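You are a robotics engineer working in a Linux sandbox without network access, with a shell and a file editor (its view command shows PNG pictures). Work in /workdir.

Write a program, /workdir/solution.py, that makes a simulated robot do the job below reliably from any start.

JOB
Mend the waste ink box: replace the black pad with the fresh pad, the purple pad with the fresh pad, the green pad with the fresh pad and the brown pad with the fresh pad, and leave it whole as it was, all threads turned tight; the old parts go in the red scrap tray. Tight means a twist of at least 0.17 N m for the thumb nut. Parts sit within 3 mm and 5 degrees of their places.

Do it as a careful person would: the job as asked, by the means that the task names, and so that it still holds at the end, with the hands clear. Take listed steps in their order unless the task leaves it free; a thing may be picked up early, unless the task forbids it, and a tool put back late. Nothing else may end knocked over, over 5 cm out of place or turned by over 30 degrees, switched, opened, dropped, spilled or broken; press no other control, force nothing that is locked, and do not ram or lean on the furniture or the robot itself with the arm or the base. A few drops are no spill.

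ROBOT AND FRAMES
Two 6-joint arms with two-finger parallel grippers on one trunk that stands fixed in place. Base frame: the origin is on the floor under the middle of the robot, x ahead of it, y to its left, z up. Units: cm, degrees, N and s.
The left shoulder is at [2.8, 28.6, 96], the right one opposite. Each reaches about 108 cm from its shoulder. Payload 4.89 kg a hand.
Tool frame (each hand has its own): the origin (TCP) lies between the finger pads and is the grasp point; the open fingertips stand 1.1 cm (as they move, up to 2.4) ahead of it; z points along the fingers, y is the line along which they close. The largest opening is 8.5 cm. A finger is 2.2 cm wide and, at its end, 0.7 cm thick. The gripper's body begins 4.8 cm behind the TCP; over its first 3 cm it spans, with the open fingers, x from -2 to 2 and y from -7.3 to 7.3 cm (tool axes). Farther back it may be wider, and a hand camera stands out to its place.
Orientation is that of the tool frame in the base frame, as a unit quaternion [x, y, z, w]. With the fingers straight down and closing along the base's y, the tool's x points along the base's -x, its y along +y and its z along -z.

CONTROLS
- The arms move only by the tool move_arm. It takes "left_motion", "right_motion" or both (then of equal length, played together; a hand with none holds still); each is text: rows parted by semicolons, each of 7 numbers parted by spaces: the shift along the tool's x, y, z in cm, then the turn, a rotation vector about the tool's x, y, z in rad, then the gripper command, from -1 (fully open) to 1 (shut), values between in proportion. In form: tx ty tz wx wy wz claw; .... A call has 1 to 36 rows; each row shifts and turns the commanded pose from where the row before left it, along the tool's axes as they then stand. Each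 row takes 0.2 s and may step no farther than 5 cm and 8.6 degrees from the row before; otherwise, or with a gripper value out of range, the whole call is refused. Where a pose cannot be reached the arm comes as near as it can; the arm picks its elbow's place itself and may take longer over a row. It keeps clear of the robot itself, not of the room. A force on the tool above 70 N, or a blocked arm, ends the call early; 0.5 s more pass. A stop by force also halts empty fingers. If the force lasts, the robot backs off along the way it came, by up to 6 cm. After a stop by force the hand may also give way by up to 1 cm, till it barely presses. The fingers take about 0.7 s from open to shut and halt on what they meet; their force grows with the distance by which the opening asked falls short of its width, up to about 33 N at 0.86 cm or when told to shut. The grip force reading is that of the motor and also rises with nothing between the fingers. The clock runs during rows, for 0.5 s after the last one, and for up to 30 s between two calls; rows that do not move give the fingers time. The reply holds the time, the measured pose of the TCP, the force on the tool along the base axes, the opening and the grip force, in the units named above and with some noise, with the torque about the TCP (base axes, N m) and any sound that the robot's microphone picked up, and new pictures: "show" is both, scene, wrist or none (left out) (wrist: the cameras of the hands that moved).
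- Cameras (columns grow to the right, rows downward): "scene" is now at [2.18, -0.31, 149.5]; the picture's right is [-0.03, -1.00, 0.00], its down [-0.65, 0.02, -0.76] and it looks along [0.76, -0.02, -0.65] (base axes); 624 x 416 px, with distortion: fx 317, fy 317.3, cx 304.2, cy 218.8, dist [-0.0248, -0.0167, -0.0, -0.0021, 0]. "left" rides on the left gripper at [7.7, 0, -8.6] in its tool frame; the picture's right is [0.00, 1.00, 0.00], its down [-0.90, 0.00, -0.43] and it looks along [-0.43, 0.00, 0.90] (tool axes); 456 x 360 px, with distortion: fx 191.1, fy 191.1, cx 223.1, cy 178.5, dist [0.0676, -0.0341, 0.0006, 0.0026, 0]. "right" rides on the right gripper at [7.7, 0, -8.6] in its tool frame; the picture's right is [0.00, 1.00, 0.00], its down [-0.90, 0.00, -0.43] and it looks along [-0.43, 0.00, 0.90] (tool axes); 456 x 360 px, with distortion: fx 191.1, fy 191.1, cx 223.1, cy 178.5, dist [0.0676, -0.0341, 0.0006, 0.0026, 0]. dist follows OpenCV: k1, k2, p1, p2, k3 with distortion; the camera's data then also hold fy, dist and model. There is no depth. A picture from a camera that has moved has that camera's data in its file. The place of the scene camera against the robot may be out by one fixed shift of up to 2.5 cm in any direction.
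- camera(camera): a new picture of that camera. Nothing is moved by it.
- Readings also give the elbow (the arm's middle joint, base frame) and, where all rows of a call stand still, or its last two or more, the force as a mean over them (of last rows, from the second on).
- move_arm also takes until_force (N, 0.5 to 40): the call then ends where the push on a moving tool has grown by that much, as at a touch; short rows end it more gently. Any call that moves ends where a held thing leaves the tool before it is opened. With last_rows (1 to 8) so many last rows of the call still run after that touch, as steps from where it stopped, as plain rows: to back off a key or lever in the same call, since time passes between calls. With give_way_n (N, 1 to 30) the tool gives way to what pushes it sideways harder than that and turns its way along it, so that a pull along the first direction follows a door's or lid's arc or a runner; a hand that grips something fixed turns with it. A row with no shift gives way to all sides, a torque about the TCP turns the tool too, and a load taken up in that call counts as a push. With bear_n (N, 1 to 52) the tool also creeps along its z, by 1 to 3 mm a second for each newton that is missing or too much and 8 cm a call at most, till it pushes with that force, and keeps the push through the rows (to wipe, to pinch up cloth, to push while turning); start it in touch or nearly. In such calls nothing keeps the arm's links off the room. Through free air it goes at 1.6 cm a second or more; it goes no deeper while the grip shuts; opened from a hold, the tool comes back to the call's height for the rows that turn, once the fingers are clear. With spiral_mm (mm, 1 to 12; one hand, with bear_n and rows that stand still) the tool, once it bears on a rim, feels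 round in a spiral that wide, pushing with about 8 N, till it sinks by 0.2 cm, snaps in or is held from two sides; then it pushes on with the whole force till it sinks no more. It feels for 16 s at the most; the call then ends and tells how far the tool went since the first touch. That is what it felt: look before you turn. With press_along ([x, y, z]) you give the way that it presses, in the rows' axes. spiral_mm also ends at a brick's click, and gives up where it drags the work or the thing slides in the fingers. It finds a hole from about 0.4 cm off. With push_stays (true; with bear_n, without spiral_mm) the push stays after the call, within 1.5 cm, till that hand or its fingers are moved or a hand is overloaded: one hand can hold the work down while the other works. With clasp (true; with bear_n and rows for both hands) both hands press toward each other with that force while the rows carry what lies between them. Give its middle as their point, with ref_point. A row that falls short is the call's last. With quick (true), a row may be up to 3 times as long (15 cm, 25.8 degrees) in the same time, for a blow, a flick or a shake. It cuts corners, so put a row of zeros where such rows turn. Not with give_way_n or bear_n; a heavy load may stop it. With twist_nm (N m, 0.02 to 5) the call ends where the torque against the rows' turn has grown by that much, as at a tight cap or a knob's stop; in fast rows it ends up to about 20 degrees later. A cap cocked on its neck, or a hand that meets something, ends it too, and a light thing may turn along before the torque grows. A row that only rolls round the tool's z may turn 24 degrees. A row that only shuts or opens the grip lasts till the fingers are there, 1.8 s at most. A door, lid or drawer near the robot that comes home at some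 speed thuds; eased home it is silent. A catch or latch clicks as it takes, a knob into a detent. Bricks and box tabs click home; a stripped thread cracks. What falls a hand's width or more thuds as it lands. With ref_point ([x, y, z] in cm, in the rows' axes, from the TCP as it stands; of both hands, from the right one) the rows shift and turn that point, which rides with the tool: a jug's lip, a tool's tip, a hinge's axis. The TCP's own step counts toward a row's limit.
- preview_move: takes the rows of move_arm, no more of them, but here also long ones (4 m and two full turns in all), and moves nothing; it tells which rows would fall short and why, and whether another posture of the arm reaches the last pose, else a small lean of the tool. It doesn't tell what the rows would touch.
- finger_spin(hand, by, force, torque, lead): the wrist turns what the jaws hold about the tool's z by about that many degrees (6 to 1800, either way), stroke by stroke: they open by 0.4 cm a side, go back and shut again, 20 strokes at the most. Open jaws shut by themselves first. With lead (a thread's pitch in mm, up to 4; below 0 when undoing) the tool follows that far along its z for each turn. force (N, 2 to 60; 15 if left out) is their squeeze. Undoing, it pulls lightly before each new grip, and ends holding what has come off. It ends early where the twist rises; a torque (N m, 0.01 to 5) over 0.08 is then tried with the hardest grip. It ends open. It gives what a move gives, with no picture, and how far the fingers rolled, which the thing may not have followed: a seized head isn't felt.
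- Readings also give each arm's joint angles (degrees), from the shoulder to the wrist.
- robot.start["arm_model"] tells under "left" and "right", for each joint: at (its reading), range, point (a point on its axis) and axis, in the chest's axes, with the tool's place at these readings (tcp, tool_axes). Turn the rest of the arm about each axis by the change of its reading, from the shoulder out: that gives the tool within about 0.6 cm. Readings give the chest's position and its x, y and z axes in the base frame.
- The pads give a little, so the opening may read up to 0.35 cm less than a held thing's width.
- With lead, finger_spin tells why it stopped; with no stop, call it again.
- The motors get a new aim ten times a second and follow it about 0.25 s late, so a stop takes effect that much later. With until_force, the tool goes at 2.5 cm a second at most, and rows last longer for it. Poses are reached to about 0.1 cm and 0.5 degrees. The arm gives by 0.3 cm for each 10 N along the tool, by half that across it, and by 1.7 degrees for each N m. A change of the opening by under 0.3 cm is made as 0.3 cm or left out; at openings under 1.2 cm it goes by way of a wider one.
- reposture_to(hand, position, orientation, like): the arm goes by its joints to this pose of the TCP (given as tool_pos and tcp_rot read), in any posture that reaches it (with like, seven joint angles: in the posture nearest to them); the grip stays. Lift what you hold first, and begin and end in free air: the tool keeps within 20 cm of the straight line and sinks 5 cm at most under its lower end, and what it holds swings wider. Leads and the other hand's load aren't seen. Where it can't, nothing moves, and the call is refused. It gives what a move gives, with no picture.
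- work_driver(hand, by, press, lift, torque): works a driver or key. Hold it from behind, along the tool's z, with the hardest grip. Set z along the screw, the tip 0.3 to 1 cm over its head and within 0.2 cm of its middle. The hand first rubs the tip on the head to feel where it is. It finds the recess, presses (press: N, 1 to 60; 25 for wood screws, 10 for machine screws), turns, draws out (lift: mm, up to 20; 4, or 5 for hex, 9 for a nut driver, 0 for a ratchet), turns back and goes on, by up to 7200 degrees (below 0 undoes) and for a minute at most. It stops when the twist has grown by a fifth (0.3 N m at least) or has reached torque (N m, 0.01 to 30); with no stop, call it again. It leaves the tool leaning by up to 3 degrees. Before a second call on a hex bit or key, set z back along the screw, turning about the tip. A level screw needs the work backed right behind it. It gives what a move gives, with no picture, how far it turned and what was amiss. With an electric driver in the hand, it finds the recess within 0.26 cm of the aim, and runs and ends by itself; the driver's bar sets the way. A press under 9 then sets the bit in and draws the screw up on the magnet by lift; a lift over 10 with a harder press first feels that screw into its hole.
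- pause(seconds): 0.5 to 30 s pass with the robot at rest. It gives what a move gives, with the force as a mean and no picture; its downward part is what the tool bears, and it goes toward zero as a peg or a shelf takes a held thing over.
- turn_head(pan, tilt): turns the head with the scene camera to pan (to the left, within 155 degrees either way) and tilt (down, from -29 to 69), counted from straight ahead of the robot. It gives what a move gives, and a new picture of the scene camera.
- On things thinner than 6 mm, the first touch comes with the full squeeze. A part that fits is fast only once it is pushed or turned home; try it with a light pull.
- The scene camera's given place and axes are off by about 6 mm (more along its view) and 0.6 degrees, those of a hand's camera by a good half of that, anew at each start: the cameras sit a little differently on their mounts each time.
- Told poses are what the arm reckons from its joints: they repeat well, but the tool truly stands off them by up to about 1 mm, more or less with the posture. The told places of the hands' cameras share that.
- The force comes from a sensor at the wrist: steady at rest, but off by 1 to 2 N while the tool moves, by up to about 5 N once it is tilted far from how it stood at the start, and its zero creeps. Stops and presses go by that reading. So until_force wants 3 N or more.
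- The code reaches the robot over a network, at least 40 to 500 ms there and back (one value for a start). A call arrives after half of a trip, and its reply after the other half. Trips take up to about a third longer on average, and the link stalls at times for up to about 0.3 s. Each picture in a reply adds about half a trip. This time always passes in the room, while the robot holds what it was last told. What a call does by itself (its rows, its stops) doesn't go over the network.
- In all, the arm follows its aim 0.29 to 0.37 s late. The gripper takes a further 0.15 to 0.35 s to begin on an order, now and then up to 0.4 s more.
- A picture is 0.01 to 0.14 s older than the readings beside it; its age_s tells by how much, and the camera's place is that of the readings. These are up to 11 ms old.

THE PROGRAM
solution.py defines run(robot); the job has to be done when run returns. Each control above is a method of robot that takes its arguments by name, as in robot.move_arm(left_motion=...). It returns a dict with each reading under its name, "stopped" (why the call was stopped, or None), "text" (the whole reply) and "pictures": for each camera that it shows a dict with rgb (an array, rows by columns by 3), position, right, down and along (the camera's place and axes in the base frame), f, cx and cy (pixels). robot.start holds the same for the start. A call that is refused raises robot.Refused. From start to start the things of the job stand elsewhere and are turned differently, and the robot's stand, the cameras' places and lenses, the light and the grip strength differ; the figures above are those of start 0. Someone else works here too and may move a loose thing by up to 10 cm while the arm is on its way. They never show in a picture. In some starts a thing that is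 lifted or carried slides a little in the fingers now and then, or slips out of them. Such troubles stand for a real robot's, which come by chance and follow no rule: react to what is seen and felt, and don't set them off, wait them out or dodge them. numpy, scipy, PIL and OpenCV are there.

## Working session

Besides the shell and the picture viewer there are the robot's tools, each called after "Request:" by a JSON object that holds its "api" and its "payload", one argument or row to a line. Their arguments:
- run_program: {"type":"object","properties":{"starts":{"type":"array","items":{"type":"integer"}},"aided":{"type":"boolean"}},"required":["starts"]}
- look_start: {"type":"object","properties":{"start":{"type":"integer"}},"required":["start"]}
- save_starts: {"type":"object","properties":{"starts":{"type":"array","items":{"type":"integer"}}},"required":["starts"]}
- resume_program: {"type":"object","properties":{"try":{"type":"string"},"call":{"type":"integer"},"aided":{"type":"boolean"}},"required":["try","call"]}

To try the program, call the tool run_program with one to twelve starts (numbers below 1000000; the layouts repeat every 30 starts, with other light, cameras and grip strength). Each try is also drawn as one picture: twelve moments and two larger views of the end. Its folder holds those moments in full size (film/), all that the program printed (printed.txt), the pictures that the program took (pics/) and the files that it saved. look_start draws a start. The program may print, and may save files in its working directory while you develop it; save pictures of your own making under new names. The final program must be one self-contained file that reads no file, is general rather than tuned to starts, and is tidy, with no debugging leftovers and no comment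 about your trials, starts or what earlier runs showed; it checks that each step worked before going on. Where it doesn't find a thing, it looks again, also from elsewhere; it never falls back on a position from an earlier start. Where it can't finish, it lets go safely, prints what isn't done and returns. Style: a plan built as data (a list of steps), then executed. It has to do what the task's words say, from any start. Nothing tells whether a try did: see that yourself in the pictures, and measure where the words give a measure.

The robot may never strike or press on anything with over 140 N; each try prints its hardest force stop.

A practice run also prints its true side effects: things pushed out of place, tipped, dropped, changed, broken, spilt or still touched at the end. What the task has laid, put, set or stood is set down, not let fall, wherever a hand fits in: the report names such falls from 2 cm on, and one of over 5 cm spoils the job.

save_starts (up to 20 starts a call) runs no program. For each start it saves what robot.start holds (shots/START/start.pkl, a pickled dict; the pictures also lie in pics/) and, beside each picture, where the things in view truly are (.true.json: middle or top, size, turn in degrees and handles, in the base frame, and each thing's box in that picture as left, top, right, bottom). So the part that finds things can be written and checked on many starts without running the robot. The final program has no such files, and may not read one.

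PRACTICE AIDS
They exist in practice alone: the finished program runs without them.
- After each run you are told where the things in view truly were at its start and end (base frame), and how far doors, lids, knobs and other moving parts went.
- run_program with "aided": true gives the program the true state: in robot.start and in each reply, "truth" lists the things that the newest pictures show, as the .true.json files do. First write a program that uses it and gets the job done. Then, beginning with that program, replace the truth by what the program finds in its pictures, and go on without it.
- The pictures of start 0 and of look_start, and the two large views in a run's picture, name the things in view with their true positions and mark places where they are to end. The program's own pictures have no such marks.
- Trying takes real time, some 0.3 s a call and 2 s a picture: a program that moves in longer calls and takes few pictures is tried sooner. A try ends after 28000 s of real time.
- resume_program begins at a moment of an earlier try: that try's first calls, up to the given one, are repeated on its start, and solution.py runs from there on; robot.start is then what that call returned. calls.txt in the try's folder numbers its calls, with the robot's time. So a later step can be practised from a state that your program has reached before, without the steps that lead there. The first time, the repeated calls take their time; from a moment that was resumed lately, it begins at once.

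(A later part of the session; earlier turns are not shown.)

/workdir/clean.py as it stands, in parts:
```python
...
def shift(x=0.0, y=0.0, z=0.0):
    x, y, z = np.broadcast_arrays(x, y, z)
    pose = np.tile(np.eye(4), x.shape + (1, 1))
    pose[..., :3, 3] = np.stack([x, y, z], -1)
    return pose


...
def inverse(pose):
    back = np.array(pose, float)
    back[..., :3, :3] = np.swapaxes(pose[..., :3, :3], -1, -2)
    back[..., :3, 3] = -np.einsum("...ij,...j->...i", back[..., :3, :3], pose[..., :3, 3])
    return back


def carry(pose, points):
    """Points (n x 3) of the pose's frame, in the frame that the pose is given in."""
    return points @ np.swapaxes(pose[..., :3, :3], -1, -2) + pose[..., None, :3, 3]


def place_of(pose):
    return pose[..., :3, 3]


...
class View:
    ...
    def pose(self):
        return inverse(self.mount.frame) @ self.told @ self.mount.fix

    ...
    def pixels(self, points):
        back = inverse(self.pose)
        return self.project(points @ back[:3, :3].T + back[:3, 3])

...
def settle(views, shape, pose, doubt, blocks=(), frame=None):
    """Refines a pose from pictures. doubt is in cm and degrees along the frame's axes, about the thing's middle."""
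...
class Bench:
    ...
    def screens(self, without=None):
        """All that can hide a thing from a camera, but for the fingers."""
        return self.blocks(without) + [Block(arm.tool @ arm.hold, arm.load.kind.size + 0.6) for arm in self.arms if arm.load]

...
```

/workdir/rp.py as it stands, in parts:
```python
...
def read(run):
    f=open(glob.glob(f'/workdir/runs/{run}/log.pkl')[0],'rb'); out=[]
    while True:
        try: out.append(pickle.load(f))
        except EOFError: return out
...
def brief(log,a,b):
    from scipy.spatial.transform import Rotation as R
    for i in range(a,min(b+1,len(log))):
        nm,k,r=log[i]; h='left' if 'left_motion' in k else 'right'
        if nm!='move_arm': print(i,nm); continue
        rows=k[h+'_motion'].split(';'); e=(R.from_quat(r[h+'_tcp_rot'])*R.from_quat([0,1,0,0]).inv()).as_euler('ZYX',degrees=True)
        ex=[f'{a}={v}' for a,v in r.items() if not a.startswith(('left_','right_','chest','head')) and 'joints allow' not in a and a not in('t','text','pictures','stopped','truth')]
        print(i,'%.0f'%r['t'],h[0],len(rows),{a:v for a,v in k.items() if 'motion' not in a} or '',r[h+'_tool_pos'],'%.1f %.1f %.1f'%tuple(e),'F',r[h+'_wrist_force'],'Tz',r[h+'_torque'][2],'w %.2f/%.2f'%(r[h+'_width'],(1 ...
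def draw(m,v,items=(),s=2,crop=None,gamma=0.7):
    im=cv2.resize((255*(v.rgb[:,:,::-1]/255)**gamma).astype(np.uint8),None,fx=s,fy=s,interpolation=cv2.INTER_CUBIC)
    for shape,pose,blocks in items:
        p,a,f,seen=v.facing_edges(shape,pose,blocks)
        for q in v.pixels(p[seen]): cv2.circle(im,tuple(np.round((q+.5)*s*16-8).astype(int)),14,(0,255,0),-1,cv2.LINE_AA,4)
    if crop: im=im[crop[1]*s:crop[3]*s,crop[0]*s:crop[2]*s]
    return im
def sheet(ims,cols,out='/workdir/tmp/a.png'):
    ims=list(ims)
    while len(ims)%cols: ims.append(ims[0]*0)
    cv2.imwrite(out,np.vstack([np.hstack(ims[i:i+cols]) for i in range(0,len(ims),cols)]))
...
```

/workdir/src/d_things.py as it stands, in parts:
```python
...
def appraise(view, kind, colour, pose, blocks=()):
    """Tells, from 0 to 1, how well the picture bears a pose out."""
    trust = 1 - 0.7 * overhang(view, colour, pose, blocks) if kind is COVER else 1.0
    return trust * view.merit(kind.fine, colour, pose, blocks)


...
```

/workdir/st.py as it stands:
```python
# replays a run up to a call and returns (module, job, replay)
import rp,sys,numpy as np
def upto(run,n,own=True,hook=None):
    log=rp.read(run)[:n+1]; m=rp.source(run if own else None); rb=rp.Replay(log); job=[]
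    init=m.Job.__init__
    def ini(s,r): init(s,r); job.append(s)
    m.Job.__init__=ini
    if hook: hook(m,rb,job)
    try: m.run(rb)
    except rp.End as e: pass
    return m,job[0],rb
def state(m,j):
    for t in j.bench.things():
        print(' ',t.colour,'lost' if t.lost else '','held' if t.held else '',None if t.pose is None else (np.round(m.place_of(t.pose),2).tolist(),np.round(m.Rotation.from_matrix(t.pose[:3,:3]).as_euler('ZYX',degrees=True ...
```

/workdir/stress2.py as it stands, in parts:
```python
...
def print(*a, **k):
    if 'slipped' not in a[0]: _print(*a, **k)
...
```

```bash
cd /workdir; cut -c1-200 tmp/m3.txt; echo; grep -c . tmp/m2.txt; grep FAIL tmp/m2.txt | cut -c1-200
```

```text
0 [87 -3] box42 [-6.  0.] 3s cpu R:blu(-10,-0)0 R:blu(0,0)7 True
2 [87  2] box41 [-5.  6.] 3s cpu L:blu(-10,4)0 L:blu(0,0)7 True
4 [ 77 -13] box46 [-5. -1.] 3s cpu R:blu(-10,-0)0 R:blu(0,0)0 True
6 [87 -3] box17 [-7. -2.] 0s cpu R:blu(0,0)7 True
8 [82 -3] inv [-9.  6.] 4s cpu R:blu(-10,-2)45 R:blu(-10,-0)45 R:blu(0,0)0 True
10 [87 -8] box38 [-5.  5.] 3s cpu R:blu(-10,2)0 R:blu(0,0)0 True
12 [77  7] inv [-10.   9.] 4s cpu L:blu(-10,12)45 L:blu(-10,6)45 L:blu(0,0)0 True
14 [77  7] inv [-10.   4.] 4s cpu L:blu(-10,2)45 L:blu(-10,2)45 L:blu(0,0)0 True
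16 [ 87 -13] edge [-5. 15.] 4s cpu R:blu(-10,8)45 R:blu(-10,4)45 R:blu(0,0)0 True
18 [77  7] edge [-9. 13.] 4s cpu L:blu(-10,12)45 L:blu(-10,6)45 L:blu(0,0)0 True
20 [82  2] edge [-8.  5.] 4s cpu L:blu(-10,4)45 L:blu(-10,2)45 L:blu(0,0)0 True
22 [82  2] invbox23 [-6.  1.] 4s cpu L:blu(-10,-0)45 R:blu(-10,-0)45 L:blu(0,0)0 True
24 [87 -8] invbox50 [-4.  8.] 4s cpu R:blu(-10,12)45 L:blu(-10,6)45 R:blu(0,0)0 True
26 [77 -8] edge [-8. -6.] 4s cpu R:blu(-10,-2)45 R:blu(-10,-0)45 R:blu(0,0)0 True
28 [87  2] box36 [-6.  2.] 3s cpu L:blu(-10,2)0 L:blu(0,0)7 True

30
27 [87  2] flank [-10. -12.] 1s cpu FAIL no hand can move the thumb nut
```

Request:
{"api": "run_program", "payload": {
  "starts": [69,71,73,74,75,76],
  "aided": true
}}

```text
start 69: the program ran to its end; ended at 779 s after 303 calls; force stops 0; side effects: none; picture: runs/024_start69/film.png
truly, at the start (base frame, cm): fresh pad middle [77.1, 1.9, 76.5], turned 76.0 degrees; fresh pad middle [90.5, 29.9, 76.5], turned 74.0 degrees; fresh pad middle [81.7, 20.2, 76.5], turned -166.0 degrees; fresh pad middle [89.3, 16.3, 76.5], turned -40.0 degrees; box cover middle [86.7, 2.0, 78.2], turned -90.0 degrees; thumb nut middle [86.7, 2.0, 80.0], turned -90.0 degrees; red scrap tray top [83.2, -19.0, 75.0], turned -90.0 degrees; scrap tray middle [83.2, -19.0, 76.0], turned -90.0 degrees; waste ink beaker middle [102.0, -41.5, 77.8], turned -90.0 degrees; funnel middle [102.5, -21.5, 76.9], turned -70.0 degrees; printer plug middle [105.0, -55.3, 77.8], turned -90.0 degrees
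truly, at the end (base frame, cm): fresh pad middle [74.9, 1.8, 76.5], turned 81.0 degrees; fresh pad middle [90.5, 29.9, 76.5], turned 74.0 degrees; fresh pad middle [81.7, 20.2, 76.5], turned -166.0 degrees; fresh pad middle [89.3, 16.3, 76.5], turned -40.0 degrees; box cover middle [86.7, 2.0, 78.2], turned -90.0 degrees; thumb nut middle [86.6, 2.0, 80.6], turned -149.0 degrees; red scrap tray top [83.2, -19.0, 75.0], turned -90.0 degrees
truly, parts that move: control panel turns from 0 (shut) to 72 (open) degrees: 57 at the start, 57 to 57 on the way, 57 at the end; start key slides from 0 (shut) to 1 (open) mm: -0 at the start, -0 to -0 on the way, -0 at the end; stop key slides from 0 (shut) to 1 (open) mm: -0 at the start, -0 to -0 on the way, -0 at the end; ink key slides from 0 (shut) to 1 (open) mm: -0 at the start, -0 to -0 on the way, -0 at the end; menu key slides from 0 (shut) to 1 (open) mm: -0 at the start, -0 to -0 on the way, -0 at the end; back key slides from 0 (shut) to 1 (open) mm: -0 at the start, -0 to -0 on the way, -0 at the end; test key slides from 0 (shut) to 1 (open) mm: -0 at the start, -0 to -0 on the way, -0 at the end; output tray slides from 0 (shut) to 160 (open) mm: 160 at the start, 160 to 160 on the way, 160 at the end
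find@5/9 measure@18/36 measure@27/60 find@33/106 take@92/244 take@106/282 tell@108/287 Con@122/318 Coff@136/356 [b [-2, 2] t136 @145] Con@199/540 Coff@213/577 [b [-11, 10] t0 @222] Con@239/634 [y [-2, -2] t0 @247] Non@264/688 Noff@276/716 [y [-7, -9] t0 @284] Non@302/773 take@303/779 The box is mended.

start 71: the program ran to its end; ended at 750 s after 313 calls; force stops 0; side effects: none; picture: runs/024_start71/film.png
truly, at the start (base frame, cm): fresh pad middle [70.4, -5.8, 76.5], turned -61.0 degrees; fresh pad middle [77.3, 20.9, 76.5], turned 16.0 degrees; fresh pad middle [68.5, 20.5, 76.5], turned -151.0 degrees; fresh pad middle [86.4, 23.2, 76.5], turned -87.0 degrees; box cover middle [81.7, -3.0, 78.2], turned -90.0 degrees; thumb nut middle [81.7, -3.0, 80.0], turned -90.0 degrees; red scrap tray top [78.2, -24.0, 75.0], turned -90.0 degrees; scrap tray middle [78.2, -24.0, 76.0], turned -90.0 degrees; waste ink beaker middle [97.0, -46.5, 77.8], turned -90.0 degrees; funnel middle [97.5, -26.5, 76.9], turned -70.0 degrees; grey job board middle [78.2, -3.0, 74.7], turned -90.0 degrees
truly, at the end (base frame, cm): fresh pad middle [68.9, -6.3, 76.5], turned -72.0 degrees; fresh pad middle [77.3, 20.9, 76.5], turned 16.0 degrees; fresh pad middle [68.5, 20.5, 76.5], turned -151.0 degrees; fresh pad middle [86.4, 23.2, 76.5], turned -87.0 degrees; box cover middle [81.6, -3.0, 78.2], turned -90.0 degrees; thumb nut middle [81.7, -3.0, 80.6], turned 156.0 degrees; black pad middle [81.7, 2.3, 76.9], turned -90.0 degrees; purple pad middle [81.7, -0.7, 76.9], turned -90.0 degrees; green pad middle [81.7, -5.1, 76.9], turned -90.0 degrees; brown pad middle [81.7, -8.2, 76.9], turned -90.0 degrees; red scrap tray top [78.2, -24.0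, 75.0], turned -90.0 degrees; scrap tray middle [78.2, -24.0, 76.0], turned -90.0 degrees
truly, parts that move: mouse button slides from 0 (shut) to 1 (open) mm: -0 at the start, -0 to -0 on the way, -0 at the end; control panel turns from 0 (shut) to 72 (open) degrees: 57 at the start, 57 to 57 on the way, 57 at the end; output tray slides from 0 (shut) to 160 (open) mm: 160 at the start, 160 to 160 on the way, 160 at the end
find@5/8 measure@18/33 measure@27/55 find@31/89 take@90/212 take@104/248 tell@106/253 [b [-8, 7] t0 @115] Con@133/324 [b [-4, 4] t180 @142] Coff@145/350 [b [-9, 3] t180 @154] Con@202/504 [b [-8, 6] t0 @211] Coff@214/534 Con@228/566 [y [-7, -9] t0 @236] Non@252/613 [y [0, -9] t0 @259] Noff@268/646 While trying to Non: the fingers didn't shut on the thumb nut as they should
While trying to Non: the fingers didn't shut on the thumb nut as they should
Non@312/746 take@313/750 The box is mended.

start 73: the program ran to its end; ended at 786 s after 321 calls; force stops 0; side effects: none; picture: runs/024_start73/film.png
truly, at the start (base frame, cm): fresh pad middle [82.2, 7.9, 76.5], turned -162.0 degrees; fresh pad middle [87.4, 15.8, 76.5], turned 86.0 degrees; fresh pad middle [72.8, 17.1, 76.5], turned -8.0 degrees; fresh pad middle [79.3, -5.0, 76.5], turned -1.0 degrees; box cover middle [86.7, -8.0, 78.2], turned -90.0 degrees; thumb nut middle [86.7, -8.0, 80.0], turned -90.0 degrees; red scrap tray top [83.2, -29.0, 75.0], turned -90.0 degrees; scrap tray middle [83.2, -29.0, 76.0], turned -90.0 degrees
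truly, at the end (base frame, cm): fresh pad middle [82.2, 7.9, 76.5], turned -162.0 degrees; fresh pad middle [87.4, 15.8, 76.5], turned 86.0 degrees; fresh pad middle [72.8, 17.1, 76.5], turned -8.0 degrees; fresh pad middle [77.4, -0.4, 75.8], turned 71.0 degrees; box cover middle [86.6, -8.0, 78.2], turned 91.0 degrees; thumb nut middle [86.7, -8.0, 80.6], turned 169.0 degrees; red scrap tray top [83.2, -29.0, 75.0], turned -90.0 degrees
truly, parts that move: control panel turns from 0 (shut) to 72 (open) degrees: 57 at the start, 57 to 57 on the way, 57 at the end; scan key slides from 0 (shut) to 1 (open) mm: -0 at the start, -0 to -0 on the way, -0 at the end
find@5/8 measure@18/32 measure@27/53 find@31/85 take@90/205 take@104/239 tell@106/243 [b [-2, 2] t146 @115] While trying to Con: there is no free way for the hand
Con@190/497 Coff@204/533 [b [-10, -4] t0 @213] Con@231/592 Coff@245/628 Con@260/659 [y [0, -11] t0 @268] Non@284/709 Noff@296/734 [y [0, -10] t0 @304] Non@320/782 take@321/786 The box is mended.

start 74: the program ran to its end; ended at 1052 s after 439 calls; force stops 0; side effects: none; picture: runs/024_start74/film.png
truly, at the start (base frame, cm): fresh pad middle [64.4, 6.9, 76.5], turned 25.0 degrees; fresh pad middle [80.6, 20.6, 76.5], turned 29.0 degrees; fresh pad middle [69.4, 32.9, 76.5], turned 171.0 degrees; fresh pad middle [68.3, 16.5, 76.5], turned -133.0 degrees; box cover middle [76.7, 7.0, 78.2], turned -90.0 degrees; thumb nut middle [76.7, 7.0, 80.0], turned -90.0 degrees; red scrap tray top [73.2, -14.0, 75.0], turned -90.0 degrees; scrap tray middle [73.2, -14.0, 76.0], turned -90.0 degrees; grey job board middle [73.2, 7.0, 74.7], turned -90.0 degrees; waste ink box middle [76.7, 7.0, 77.6], turned -90.0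 degrees; waste ink box leaflet middle [91.5, 7.8, 87.2], turned -90.0 degrees; funnel middle [92.5, -16.5, 76.9], turned -70.0 degrees
truly, at the end (base frame, cm): fresh pad middle [64.4, 6.9, 76.5], turned 25.0 degrees; fresh pad middle [80.6, 20.6, 76.5], turned 29.0 degrees; fresh pad middle [69.4, 32.9, 76.5], turned 171.0 degrees; fresh pad middle [66.5, 17.0, 76.5], turned -129.0 degrees; box cover middle [76.8, 7.0, 78.2], turned 90.0 degrees; thumb nut middle [76.7, 6.9, 80.6], turned 59.0 degrees; red scrap tray top [73.2, -14.0, 75.0], turned -90.0 degrees
truly, parts that move: start key slides from 0 (shut) to 1 (open) mm: -0 at the start, -0 to -0 on the way, -0 at the end; stop key slides from 0 (shut) to 1 (open) mm: -0 at the start, -0 to -0 on the way, -0 at the end; control panel turns from 0 (shut) to 72 (open) degrees: 57 at the start, 57 to 57 on the way, 57 at the end; output tray slides from 0 (shut) to 160 (open) mm: 160 at the start, 160 to 160 on the way, 160 at the end; ink key slides from 0 (shut) to 1 (open) mm: -0 at the start, -0 to -0 on the way, -0 at the end; menu key slides from 0 (shut) to 1 (open) mm: -0 at the start, -0 to -0 on the way, -0 at the end; back key slides from 0 (shut) to 1 (open) mm: -0 at the start, -0 to -0 on the way, -0 at the end; feed key slides from 0 (shut) to 1 (open) mm: -0 at the start, -0 to -0 on the way, -0 at the end
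find@5/7 measure@18/31 measure@27/50 find@33/94 take@92/212 take@106/245 tell@108/250 [b [-1, 9] t93 @117] Con@208/499 Coff@234/578 [b [-3, 19] t0 @243] Con@260/626 Coff@274/660 [b [-1, 5] t129 @283] Con@347/859 [y [-7, -9] t0 @355] Non@371/904 Noff@383/932 [y [0, -1] t30 @391] Non@438/1049 take@439/1052 The box is mended.

start 75: the program ran to its end; ended at 815 s after 319 calls; force stops 0; side effects: none; picture: runs/024_start75/film.png
truly, at the start (base frame, cm): fresh pad middle [73.5, 1.1, 76.5], turned 109.0 degrees; fresh pad middle [69.4, 18.3, 76.5], turned -56.0 degrees; fresh pad middle [76.3, 19.9, 76.5], turned 176.0 degrees; fresh pad middle [74.2, 6.2, 76.5], turned 89.0 degrees; box cover middle [81.7, -8.0, 78.2], turned -90.0 degrees; thumb nut middle [81.7, -8.0, 80.0], turned -90.0 degrees; red scrap tray top [78.2, -29.0, 75.0], turned -90.0 degrees; scrap tray middle [78.2, -29.0, 76.0], turned -90.0 degrees; grey job board middle [78.2, -8.0, 74.7], turned -90.0 degrees; waste ink box middle [81.7, -8.0, 77.6], turned -90.0 degrees; funnel middle [97.5, -31.5, 76.9], turned -70.0 degrees; waste ink beaker middle [97.0, -51.5, 77.8], turned -90.0 degrees
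truly, at the end (base frame, cm): fresh pad middle [73.5, 1.1, 76.5], turned 109.0 degrees; fresh pad middle [69.4, 18.3, 76.5], turned -56.0 degrees; fresh pad middle [76.3, 19.9, 76.5], turned 176.0 degrees; fresh pad middle [74.2, 6.2, 76.5], turned 89.0 degrees; box cover middle [81.6, -8.1, 78.2], turned -89.0 degrees; thumb nut middle [81.7, -8.1, 80.6], turned 105.0 degrees; red scrap tray top [78.2, -29.0, 75.0], turned -90.0 degrees; scrap tray middle [78.2, -29.0, 76.0], turned -90.0 degrees
truly, parts that move: start key slides from 0 (shut) to 1 (open) mm: -0 at the start, -0 to -0 on the way, -0 at the end; control panel turns from 0 (shut) to 72 (open) degrees: 57 at the start, 57 to 57 on the way, 57 at the end; stop key slides from 0 (shut) to 1 (open) mm: -0 at the start, -0 to -0 on the way, -0 at the end; output tray slides from 0 (shut) to 160 (open) mm: 160 at the start, 160 to 160 on the way, 160 at the end; feed key slides from 0 (shut) to 1 (open) mm: -0 at the start, -0 to -0 on the way, -0 at the end; ink key slides from 0 (shut) to 1 (open) mm: -0 at the start, -0 to -0 on the way, -0 at the end; menu key slides from 0 (shut) to 1 (open) mm: -0 at the start, -0 to -0 on the way, -0 at the end; back key slides from 0 (shut) to 1 (open) mm: -0 at the start, -0 to -0 on the way, -0 at the end
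find@5/8 measure@18/33 measure@27/54 find@33/98 take@92/225 take@106/263 tell@108/268 [b [1, 16] t0 @117] Con@134/325 [b [1, 8] t26 @143] Coff@178/480 [b [1, 18] t0 @187] Con@205/548 Coff@219/585 [b [1, 11] t20 @228] Con@267/702 Non@281/733 Noff@293/759 [y [0, -11] t0 @301] Non@318/812 take@319/815 The box is mended.

start 76: the program ran to its end; ended at 685 s after 267 calls; force stops 0; side effects: none; picture: runs/024_start76/film.png
truly, at the start (base frame, cm): fresh pad middle [75.9, -2.1, 76.5], turned 90.0 degrees; fresh pad middle [91.6, 2.4, 76.5], turned -16.0 degrees; fresh pad middle [87.5, 13.7, 76.5], turned -74.0 degrees; fresh pad middle [75.8, 9.2, 76.5], turned -82.0 degrees; box cover middle [86.7, -13.0, 78.2], turned -90.0 degrees; thumb nut middle [86.7, -13.0, 80.0], turned -90.0 degrees; red scrap tray top [83.2, -34.0, 75.0], turned -90.0 degrees; scrap tray middle [83.2, -34.0, 76.0], turned -90.0 degrees; grey job board middle [83.2, -13.0, 74.7], turned -90.0 degrees
truly, at the end (base frame, cm): fresh pad middle [75.9, -2.1, 76.5], turned 90.0 degrees; fresh pad middle [91.6, 2.4, 76.5], turned -16.0 degrees; fresh pad middle [87.5, 13.7, 76.5], turned -74.0 degrees; fresh pad middle [75.8, 9.2, 76.5], turned -82.0 degrees; box cover middle [86.8, -13.0, 78.2], turned -90.0 degrees; thumb nut middle [86.7, -13.0, 80.6], turned -165.0 degrees; red scrap tray top [83.2, -34.0, 75.0], turned -90.0 degrees
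truly, parts that move: control panel turns from 0 (shut) to 72 (open) degrees: 57 at the start, 57 to 57 on the way, 57 at the end; stop key slides from 0 (shut) to 1 (open) mm: -0 at the start, -0 to -0 on the way, -0 at the end
find@5/9 measure@18/37 measure@27/62 find@32/102 take@90/238 take@104/278 tell@106/284 Con@120/317 Coff@134/356 [b [-3, 0] t180 @143] Con@188/492 Coff@202/536 [b [-8, 1] t0 @211] Con@228/597 Non@241/627 Noff@253/653 Non@266/681 take@267/684 The box is mended.
```

```bash
cd /workdir; export OMP_NUM_THREADS=1 OPENBLAS_NUM_THREADS=1; cat tr.py; (timeout 550 python3 tr.py 024_start73:115:190 > tmp/o2.txt 2>&1 &) ; python3 -c "
import rp
log=rp.read('024_start71'); rp.brief(log,257,305)
for n in range(255,305):
    r=log[n][2]
    if r.get('pictures'): print(n,[(t['centre'],t['tilt']) for t in r['truth'] if 'nut' in t['name']])
" | cut -c1-200
```

```text
# trace of a run: beliefs against the truth. usage: tr.py RUN lo hi
import rp,sys,pickle,numpy as np
from st import *
NAMES={'white':'fresh pad','blue':'box cover','yellow':'thumb nut','red':'scrap tray'}
def trace(run,lo=0,hi=9999,own=True):
    out=[]; ds=[]
    def hook(m,rb,job):
        def true(t,P):
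            c=[x for x in rb.last.get('truth',[]) if x['name']==NAMES.get(t.colour,t.colour+' pad')]
            if not c: return None
            return min(c,key=lambda x:np.linalg.norm(np.array(x['centre'])-P[:3,3]))
        def say(*a):
            if lo<=rb.n<=hi: out.append('%d '%rb.n+' '.join(map(str,a)))
        send=m.Arm.send; last=[None]
        def snd(arm,steps,**how):
            load,hold=arm.load,arm.hold
            try: return send(arm,steps,**how)
            finally:
                if load and rb.n<len(rb.log):
                    P=arm.frame@arm.tool@hold; x=true(load,P); r=rb.last
                    if x:
                        d=np.array(x['centre'])-P[:3,3]
                        if last[0] is None or last[0][0] is not load: last[0]=(load,np.zeros(3),0)
                        tl=round(float(np.degrees(np.arccos(np.abs(P[2,:3]).max().clip(0,1)))))
                        if np.linalg.norm(d-last[0][1])>0.35 or abs(x['tilt']-tl-last[0][2])>4:
                            say('load',load.colour,'off',np.round(d,1).tolist(),'tilt',x['tilt'],'/',tl,'w',arm.reading('width'),'gf',arm.reading('grasp_force'),'z %.1f'%(arm.tool@hold)[2,3]); last[0]=(load,d,x['tilt']-tl)
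                    if r['stopped'] and 'until_force' not in how and 'bear_n' not in how: say('STOP',r['stopped'][:110])
                    if 'bear_n' in how: say('spiral',(r['stopped'] or '')[:120])
        m.Arm.send=snd
        rev=m.review
        def rv(bench,view,target=None):
            was={t:(t.lost,t.pose) for t in bench.things()}
            r=rev(bench,view,target); s=[]
            for t,(l,p) in was.items():
                if t.lost!=l or (p is not None and (m.gap(p,t.pose)>0.6 or m.angle_between(p,t.pose)>8)) or (t is target and r):
                    P=view.mount.frame@t.pose; x=true(t,P)
                    s.append('%s%s %s %s err %s'%('*'*(t is target),t.colour,'LOST' if t.lost else 'found' if l else 'moved',np.round(m.place_of(t.pose),1).tolist(),x and '%.1f t%s'%(np.linalg.norm(np.array(x['centre'])-P[:3,3]),x['tilt'])))
                elif t is target:
                    P=view.mount.frame@t.pose; x=true(t,P)
                    if x and np.linalg.norm(np.array(x['centre'])-P[:3,3])>0.4: s.append('*%s UNSEEN err %s t%s'%(t.colour,np.round(np.array(x['centre'])-P[:3,3],1).tolist(),x['tilt']))
            if s: say('; '.join(s))
            return r
        m.review=rv
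        if hasattr(m,'regauge'):
            rg=m.regauge
            def g(bench,view,arm):
                h=arm.hold; r=rg(bench,view,arm)
                if r: say('regauged',np.round(m.place_of(arm.tool@arm.hold)-m.place_of(arm.tool@h),1).tolist(),'%.0f deg'%m.angle_between(h,arm.hold))
                return r
            m.regauge=g
        pk=m.Job.pick
        def pick(s,move):
            T=move.thing.pose@m.inverse(move.hold); E=move.place@m.inverse(move.hold)
            say('PICK',move.arm.side[0],move.thing.colour,np.round(m.place_of(move.thing.pose),1).tolist(),'up%d'%np.abs(move.thing.pose[2,:3]).argmax(),'w',move.width,'tilt %.0f->%.0f'%tuple(np.degrees(np.arccos(-np.array([T[2,2],E[2,2]]).clip(-1,1)))),'to',np.round(m.place_of(move.place),1).tolist())
            return pk(s,move)
        m.Job.pick=pick
        lw=m.Job.lower
        def lower(s,arm,end,slow=0.0,beyond=0.0):
            r=lw(s,arm,end,slow,beyond)
            if r>0.3 and (arm.load or not beyond): say('left %.2f'%r,arm.load and arm.load.colour,np.round(m.place_of(end),1).tolist())
            return r
        m.Job.lower=lower
        m.print=lambda *a,**k:say(*a)
    upto(run,hi,own,hook)
    return out
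def job(a):
    a=a.split(':'); return a[0]+'\n'+'\n'.join(trace(a[0],*map(int,a[1:])))
if __name__=='__main__':
    from multiprocessing import Pool
    for s in Pool(2).imap(job,sys.argv[1:]): print(s,flush=True)
257 624 r 1  [81.69, -2.93, 82.62] -59.9 -0.0 0.2 F [0.0, 0.1, 0.9] Tz 0.04 w 2.37/1.80 gf 26.3 
258 626 r 6  [81.74, -11.46, 84.7] -82.1 0.3 0.3 F [0.8, 1.9, -0.2] Tz 0.0 w 2.37/1.80 gf 26.1 
259 628 r 4  [81.75, -11.42, 84.67] -82.1 0.2 0.3 F [0.8, 1.7, 0.3] Tz 0.0 w 3.28/3.27 gf 0.0 
260 629 r 1  [81.75, -11.43, 84.67] -82.1 0.2 0.3 F [0.9, 2.0, 0.5] Tz 0.0 w 1.79/1.80 gf 0.0 
261 632 r 11  [79.82, -11.37, 88.56] 0.0 0.1 0.1 F [0.0, 1.1, 0.4] Tz 0.0 w 1.79/1.80 gf 0.0 
262 634 r 1 {'show': 'wrist'} [79.77, -11.37, 88.52] 0.0 0.2 0.1 F [0.1, 0.9, 0.4] Tz 0.0 w 8.52/8.50 gf 0.0 
263 639 r 8  [82.28, -11.37, 84.92] -59.9 -0.2 -0.3 F [0.2, 0.3, 0.8] Tz 0.03 w 8.52/8.50 gf 0.0 
264 640 r 1 {'show': 'wrist'} [82.28, -11.37, 84.93] -59.8 -0.2 -0.3 F [0.2, 0.2, 0.3] Tz 0.03 w 8.52/8.50 gf 0.0 
265 642 r 9  [82.23, -11.39, 84.96] 0.1 -0.1 0.2 F [0.0, 0.7, 0.0] Tz 0.02 w 8.52/8.50 gf 0.1 
266 643 r 1 {'show': 'wrist'} [82.23, -11.39, 84.96] -0.0 -0.1 0.2 F [0.1, 0.6, 0.0] Tz 0.02 w 8.52/8.50 gf 0.1 
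267 646 r 9  [82.24, -11.42, 84.88] 60.4 -0.1 -0.1 F [0.4, 0.4, 0.1] Tz 0.02 w 8.52/8.50 gf 0.0 
268 646 r 1 {'show': 'wrist'} [82.24, -11.42, 84.88] 60.3 -0.1 -0.1 F [0.7, 0.5, 0.2] Tz 0.01 w 8.52/8.50 gf 0.1 
269 652 r 3  [81.33, -12.18, 83.94] 79.6 -2.9 -8.0 F [-0.1, 0.5, 0.4] Tz 0.0 w 8.52/8.50 gf 0.1 
270 654 r 1 {'show': 'wrist'} [81.33, -12.16, 83.94] 79.6 -2.8 -8.0 F [0.1, 0.4, 0.1] Tz 0.0 w 3.83/3.80 gf 0.1 
271 655 r 1  [81.11, -12.07, 83.9] 80.1 -3.3 -7.9 F [0.4, 0.0, 0.5] Tz 0.01 w 3.83/3.80 gf 0.0 
272 658 r 12 {'until_force': 3.5} [81.38, -12.18, 78.8] 80.5 -3.3 -7.9 F [-0.2, 0.1, 0.7] Tz 0.03 w 3.83/3.80 gf 0.1 
273 660 r 1  [81.42, -12.17, 79.03] 80.6 -3.5 -8.3 F [0.4, 0.9, 4.3] Tz -0.03 w 1.85/1.80 gf 0.9 
274 661 r 1  [81.41, -12.17, 79.05] 80.6 -3.5 -8.3 F [0.0, 0.9, 0.4] Tz -0.03 w 3.83/3.80 gf 0.1 
275 664 r 8  [80.97, -12.13, 84.54] 80.6 -3.5 -8.3 F [0.5, 0.3, 0.0] Tz -0.02 w 3.83/3.80 gf 0.0 
276 666 r 11  [79.71, -11.42, 88.59] -0.1 -0.0 -0.1 F [0.7, 0.9, 0.0] Tz 0.03 w 3.83/3.80 gf 0.1 
277 668 r 1 {'show': 'wrist'} [79.72, -11.43, 88.59] 0.0 0.0 -0.1 F [0.8, 0.5, 0.1] Tz 0.03 w 8.52/8.50 gf 0.1 
278 672 r 8  [82.4, -11.34, 84.72] -59.7 0.0 -0.2 F [0.2, 0.7, 0.9] Tz 0.01 w 8.52/8.50 gf 0.0 
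279 673 r 1 {'show': 'wrist'} [82.4, -11.33, 84.72] -59.6 -0.0 -0.3 F [0.2, 0.8, 0.7] Tz 0.0 w 8.52/8.50 gf 0.0 
280 676 r 8  [82.4, -11.33, 84.72] 0.2 0.0 0.0 F [0.2, 0.5, 0.1] Tz 0.01 w 8.52/8.50 gf 0.0 
281 677 r 1 {'show': 'wrist'} [82.4, -11.33, 84.72] 0.0 0.0 -0.1 F [0.3, 0.6, 0.1] Tz 0.02 w 8.52/8.50 gf 0.1 
282 679 r 9  [82.4, -11.32, 84.72] 60.3 -0.1 -0.1 F [0.3, 1.1, 0.4] Tz 0.01 w 8.52/8.50 gf 0.1 
283 680 r 1 {'show': 'wrist'} [82.4, -11.32, 84.73] 60.3 -0.1 -0.1 F [0.6, 0.9, 0.5] Tz 0.01 w 8.52/8.50 gf 0.0 
284 686 r 6  [81.69, -12.22, 84.11] 100.4 -2.9 -10.6 F [0.1, 0.4, 0.4] Tz -0.02 w 8.52/8.50 gf 0.0 
285 688 r 1 {'show': 'wrist'} [81.68, -12.25, 84.0] 100.4 -2.9 -10.6 F [0.4, 0.2, 0.0] Tz 0.01 w 3.80/3.80 gf 0.1 
286 689 r 1  [81.29, -12.29, 84.02] 100.9 -2.4 -10.5 F [0.3, 0.5, 0.2] Tz -0.01 w 3.80/3.80 gf 0.0 
287 692 r 12 {'until_force': 3.5} [81.66, -12.25, 78.84] 100.9 -2.9 -10.5 F [0.8, 1.3, 0.7] Tz -0.02 w 3.80/3.80 gf 0.1 
288 694 r 1  [81.71, -12.28, 78.97] 100.9 -2.8 -10.6 F [0.6, 0.3, 3.6] Tz -0.01 w 1.79/1.80 gf 1.0 
289 695 r 1  [81.71, -12.26, 78.76] 100.9 -2.9 -10.1 F [-0.1, 0.2, 1.0] Tz -0.01 w 3.80/3.80 gf 0.0 
290 697 r 8  [81.18, -12.3, 84.85] 100.9 -2.9 -10.1 F [-0.4, 0.2, 0.0] Tz -0.03 w 3.80/3.80 gf 0.0 
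291 701 r 14  [79.71, -11.41, 88.65] 0.0 -0.2 -0.2 F [0.1, 0.8, 0.2] Tz -0.01 w 3.80/3.80 gf 0.0 
292 702 r 1 {'show': 'wrist'} [79.71, -11.43, 88.64] 0.0 -0.2 -0.2 F [0.1, 0.8, 0.3] Tz -0.01 w 8.52/8.50 gf 0.1 
293 707 r 8  [82.55, -11.22, 84.67] -59.6 0.1 -0.2 F [-0.2, 0.2, 0.8] Tz 0.01 w 8.52/8.50 gf 0.1 
294 708 r 1 {'show': 'wrist'} [82.55, -11.22, 84.68] -59.3 0.2 -0.1 F [-0.4, 0.0, 0.7] Tz 0.0 w 8.52/8.50 gf 0.0 
295 710 r 8  [82.51, -11.32, 84.75] -0.1 -0.2 0.2 F [0.1, 1.2, 0.7] Tz 0.0 w 8.52/8.50 gf 0.0 
296 711 r 1 {'show': 'wrist'} [82.51, -11.32, 84.74] -0.2 -0.2 0.2 F [0.2, 1.0, 1.0] Tz 0.0 w 8.52/8.50 gf 0.0 
297 713 r 9  [82.5, -11.32, 84.71] 60.3 0.2 0.1 F [0.2, 0.5, 0.6] Tz 0.01 w 8.52/8.50 gf 0.2 
298 714 r 1 {'show': 'wrist'} [82.5, -11.31, 84.75] 60.3 0.2 -0.0 F [-0.1, 1.1, 0.6] Tz 0.01 w 8.52/8.50 gf 0.0 
299 720 r 3  [81.57, -12.19, 83.99] 76.5 -6.7 -7.6 F [0.2, 0.2, 0.8] Tz 0.0 w 8.52/8.50 gf 0.0 
300 722 r 1 {'show': 'wrist'} [81.57, -12.2, 83.97] 76.5 -6.7 -7.6 F [0.2, 0.3, 1.0] Tz 0.0 w 3.80/3.80 gf 0.1 
301 724 r 1  [81.34, -12.09, 83.95] 77.0 -6.6 -7.6 F [0.2, 0.3, 0.8] Tz -0.02 w 3.80/3.80 gf 0.0 
302 727 r 12 {'until_force': 3.5} [81.66, -12.22, 78.71] 77.1 -6.8 -8.1 F [-0.1, 0.4, 0.6] Tz 0.0 w 3.80/3.80 gf 0.1 
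303 728 r 1  [81.67, -12.23, 78.71] 77.0 -7.4 -7.9 F [-0.2, 0.1, 0.7] Tz 0.0 w 2.44/1.80 gf 29.8 
304 730 r 5  [81.6, -12.23, 82.68] 77.0 -7.4 -7.9 F [0.0, 0.5, -1.2] Tz -0.03 w 2.44/1.80 gf 29.7 
305 733 r 10  [81.12, -3.23, 85.24] 30.4 0.3 -0.2 F [0.5, -0.2, -0.2] Tz -0.01 w 2.44/1.80 gf 29.3 
262 [([81.8, -11.5, 76.2], 0)]
264 [([81.8, -11.5, 76.2], 0)]
266 [([81.8, -11.5, 76.2], 0)]
268 [([81.8, -11.5, 76.2], 0)]
270 [([81.8, -11.5, 76.2], 0)]
277 [([81.9, -11.4, 76.2], 0)]
279 [([81.9, -11.4, 76.2], 0)]
281 [([81.9, -11.4, 76.2], 0)]
283 [([81.9, -11.4, 76.2], 0)]
285 [([81.9, -11.4, 76.2], 0)]
292 [([82.1, -11.4, 76.2], 0)]
294 [([82.1, -11.4, 76.2], 0)]
296 [([82.1, -11.4, 76.2], 0)]
298 [([82.1, -11.4, 76.2], 0)]
300 [([82.1, -11.4, 76.2], 0)]
```

```bash
cd /workdir; export OMP_NUM_THREADS=1 OPENBLAS_NUM_THREADS=1; cat > ev18.py <<'E'
import sys,rp,numpy as np,pickle
from st import *
def hook(m,rb,job):
    fs=m.free_sighting
    def f(b,vs,t,s):
        r=fs(b,vs,t,s)
        if rb.n>lo:
            tr=[x for x in rb.last['truth'] if t.name in x['name']][0]
            P=m.shift(*m.carry(m.inverse(vs[0].mount.frame),np.array([tr['centre']]))[0])
            Q=m.settle(vs,t.kind.fine,P,m.LEANING,b.screens(t))
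            ap=lambda p:[round(float(m.appraise(v,t.kind,t.colour,p,b.screens(t))),2) for v in vs]
            print(rb.n,'prior',np.round(m.place_of(t.pose),1),np.round(t.pose[2,:3],2),'%.2f'%t.merit,'free %.2f'%r[0],np.round(m.place_of(r[1]),1),np.round(r[1][2,:3],2),ap(r[1]),'true',np.round(m.place_of(P),1),ap(P),'settled',np.round(m.place_of(Q),1),np.round(Q[2,:3],2),ap(Q))
            for v in vs:
                c=v.pixels(m.place_of(P)[None])[0].astype(int)
                ims.append(rp.draw(m,v,[(t.kind.fine,r[1],b.screens(t))],s=4,crop=(c[0]-45,c[1]-45,c[0]+45,c[1]+45)))
        return r
    m.free_sighting=f
run,lo,hi=sys.argv[1].split(':'); lo=int(lo); ims=[]
upto(run,int(hi),hook=hook)
rp.sheet(ims[:6],3)
E
python3 ev18.py 024_start71:260:300; cat tmp/o2.txt
```

```text
268 prior [ 0.5 -8.5  1.4] [ 0.02 -0.46  0.89] 0.76 free 0.63 [ 0.1 -8.4  1.7] [-0.12  0.09  0.99] [0.61, 0.65, 0.61] true [ 0.1 -8.6  1.6] [0.43, 0.38, 0.38] settled [ 0.1 -8.4  1.7] [0.07 0.02 1.  ] [0.61, 0.64, 0.62]
283 prior [ 0.7 -8.4  1.2] [ 0.07 -0.31  0.95] 0.74 free 0.59 [ 0.3 -8.4  1.7] [-0.13  0.13  0.98] [0.6, 0.58, 0.59] true [ 0.2 -8.5  1.6] [0.52, 0.51, 0.56] settled [ 0.2 -8.4  1.7] [0.05 0.04 1.  ] [0.54, 0.58, 0.61]
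298 prior [ 0.8 -8.3  1.2] [ 0.03 -0.29  0.96] 0.64 free 0.61 [ 0.5 -8.4  1.7] [-0.17  0.06  0.98] [0.6, 0.64, 0.58] true [ 0.4 -8.5  1.6] [0.47, 0.5, 0.52] settled [ 0.4 -8.4  1.7] [0.1  0.07 0.99] [0.59, 0.62, 0.59]
024_start73
115 [b [-2, 2] t146 @115]
116 load blue off [-5.5, 0.2, -6.0] tilt 146 / 0 w 5.24 gf 0.0 z 8.5
116 While trying to Con: the cover slipped out of the fingers
118 white moved [-11.4, 3.5, 1.8] err 0.7 t56
120 blue found [-7.2, 2.6, 0.9] err 1.6 t146
122 blue LOST [-7.2, 2.6, 0.9] err 1.6 t146
124 blue found [-7.5, 2.4, 3.0] err 0.6 t146
126 blue moved [-7.2, 2.6, 2.3] err 0.2 t146
132 PICK r blue [-7.2, 2.6, 2.5] up2 w 2.1 tilt 66->45 to [-9.5, -2.5, 7.0]
139 load blue off [0.0, 0.1, -0.0] tilt 146 / 35 w 2.12 gf 16.5 z 7.1
140 load blue off [0.0, 0.0, -0.1] tilt 90 / 0 w 2.12 gf 16.9 z 12.3
141 white moved [-11.6, 3.5, 1.2] err 0.1 t90
148 PICK r white [-11.6, 3.5, 1.2] up1 w 3.8 tilt 7->7 to [-10.7, -8.9, 1.3]
154 load white off [-0.0, -0.0, -0.0] tilt 90 / 0 w 2.64 gf 21.2 z 5.8
154 While trying to Con: there is no free way for the hand
161 PICK r blue [-9.3, -2.5, 7.0] up1 w 5.8 tilt 55->35 to [-9.5, -4.5, 1.0]
168 load blue off [-0.1, -0.2, 0.1] tilt 90 / 0 w 5.8 gf 35.7 z 11.7
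169 load blue off [-0.1, 0.1, 0.0] tilt 1 / 0 w 5.8 gf 35.0 z 5.8
175 PICK r blue [-9.4, -4.4, 1.1] up2 w 5.8 tilt 0->0 to [0.0, 0.0, 3.6]
186 left 1.51 blue [-0.0, -0.0, 5.0]
187 spiral stopped in row 2 (right hand): it sank and bears again, or is held from two sides; the commanded pose is now the measure
190 PICK r blue [0.0, 0.0, 3.6] up2 w 5.8 tilt 0->0 to [-10.7, -4.1, 1.0]
```

```bash
cd /workdir; awk 'length>125 {print FILENAME": "FNR": "length}' src/*.py | wc -l; awk 'length>132 {print FILENAME":"FNR": "length}' src/*.py; python3 -m pyflakes clean.py 2>&1 | head; python3 - <<'E'
import ast,re,collections
s=open('/workdir/clean.py').read(); t=ast.parse(s)
names=set()
for n in ast.walk(t):
    if isinstance(n,(ast.FunctionDef,ast.ClassDef)): names.add(n.name)
    if isinstance(n,ast.Name) and isinstance(n.ctx,ast.Store) and n.id.isupper(): names.add(n.id)
    if isinstance(n,ast.Attribute) and isinstance(n.ctx,ast.Store): names.add(n.attr)
cnt=collections.Counter([n.id for n in ast.walk(t) if isinstance(n,ast.Name) and isinstance(n.ctx,ast.Load)]+[n.attr for n in ast.walk(t) if isinstance(n,ast.Attribute) and isinstance(n.ctx,ast.Load)])
print([n for n in names if not cnt[n]])
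E
```

```text
40
src/d_things.py:45: 133
src/d_things.py:61: 135
src/d_things.py:70: 134
src/d_things.py:71: 143
src/d_things.py:75: 133
src/d_things.py:220: 133
src/d_things.py:225: 136
src/g_bench.py:29: 133
src/g_bench.py:131: 136
src/g_bench.py:156: 138
src/g_bench.py:158: 133
src/g_bench.py:160: 135
src/g_bench.py:218: 139
src/g_bench.py:247: 139
src/g_watch.py:53: 138
src/g_watch.py:59: 136
src/g_watch.py:86: 150
src/g_watch.py:100: 133
src/g_watch.py:136: 134
src/h_job.py:134: 139
src/h_job.py:276: 134
python3.13: No module named pyflakes
[]
```

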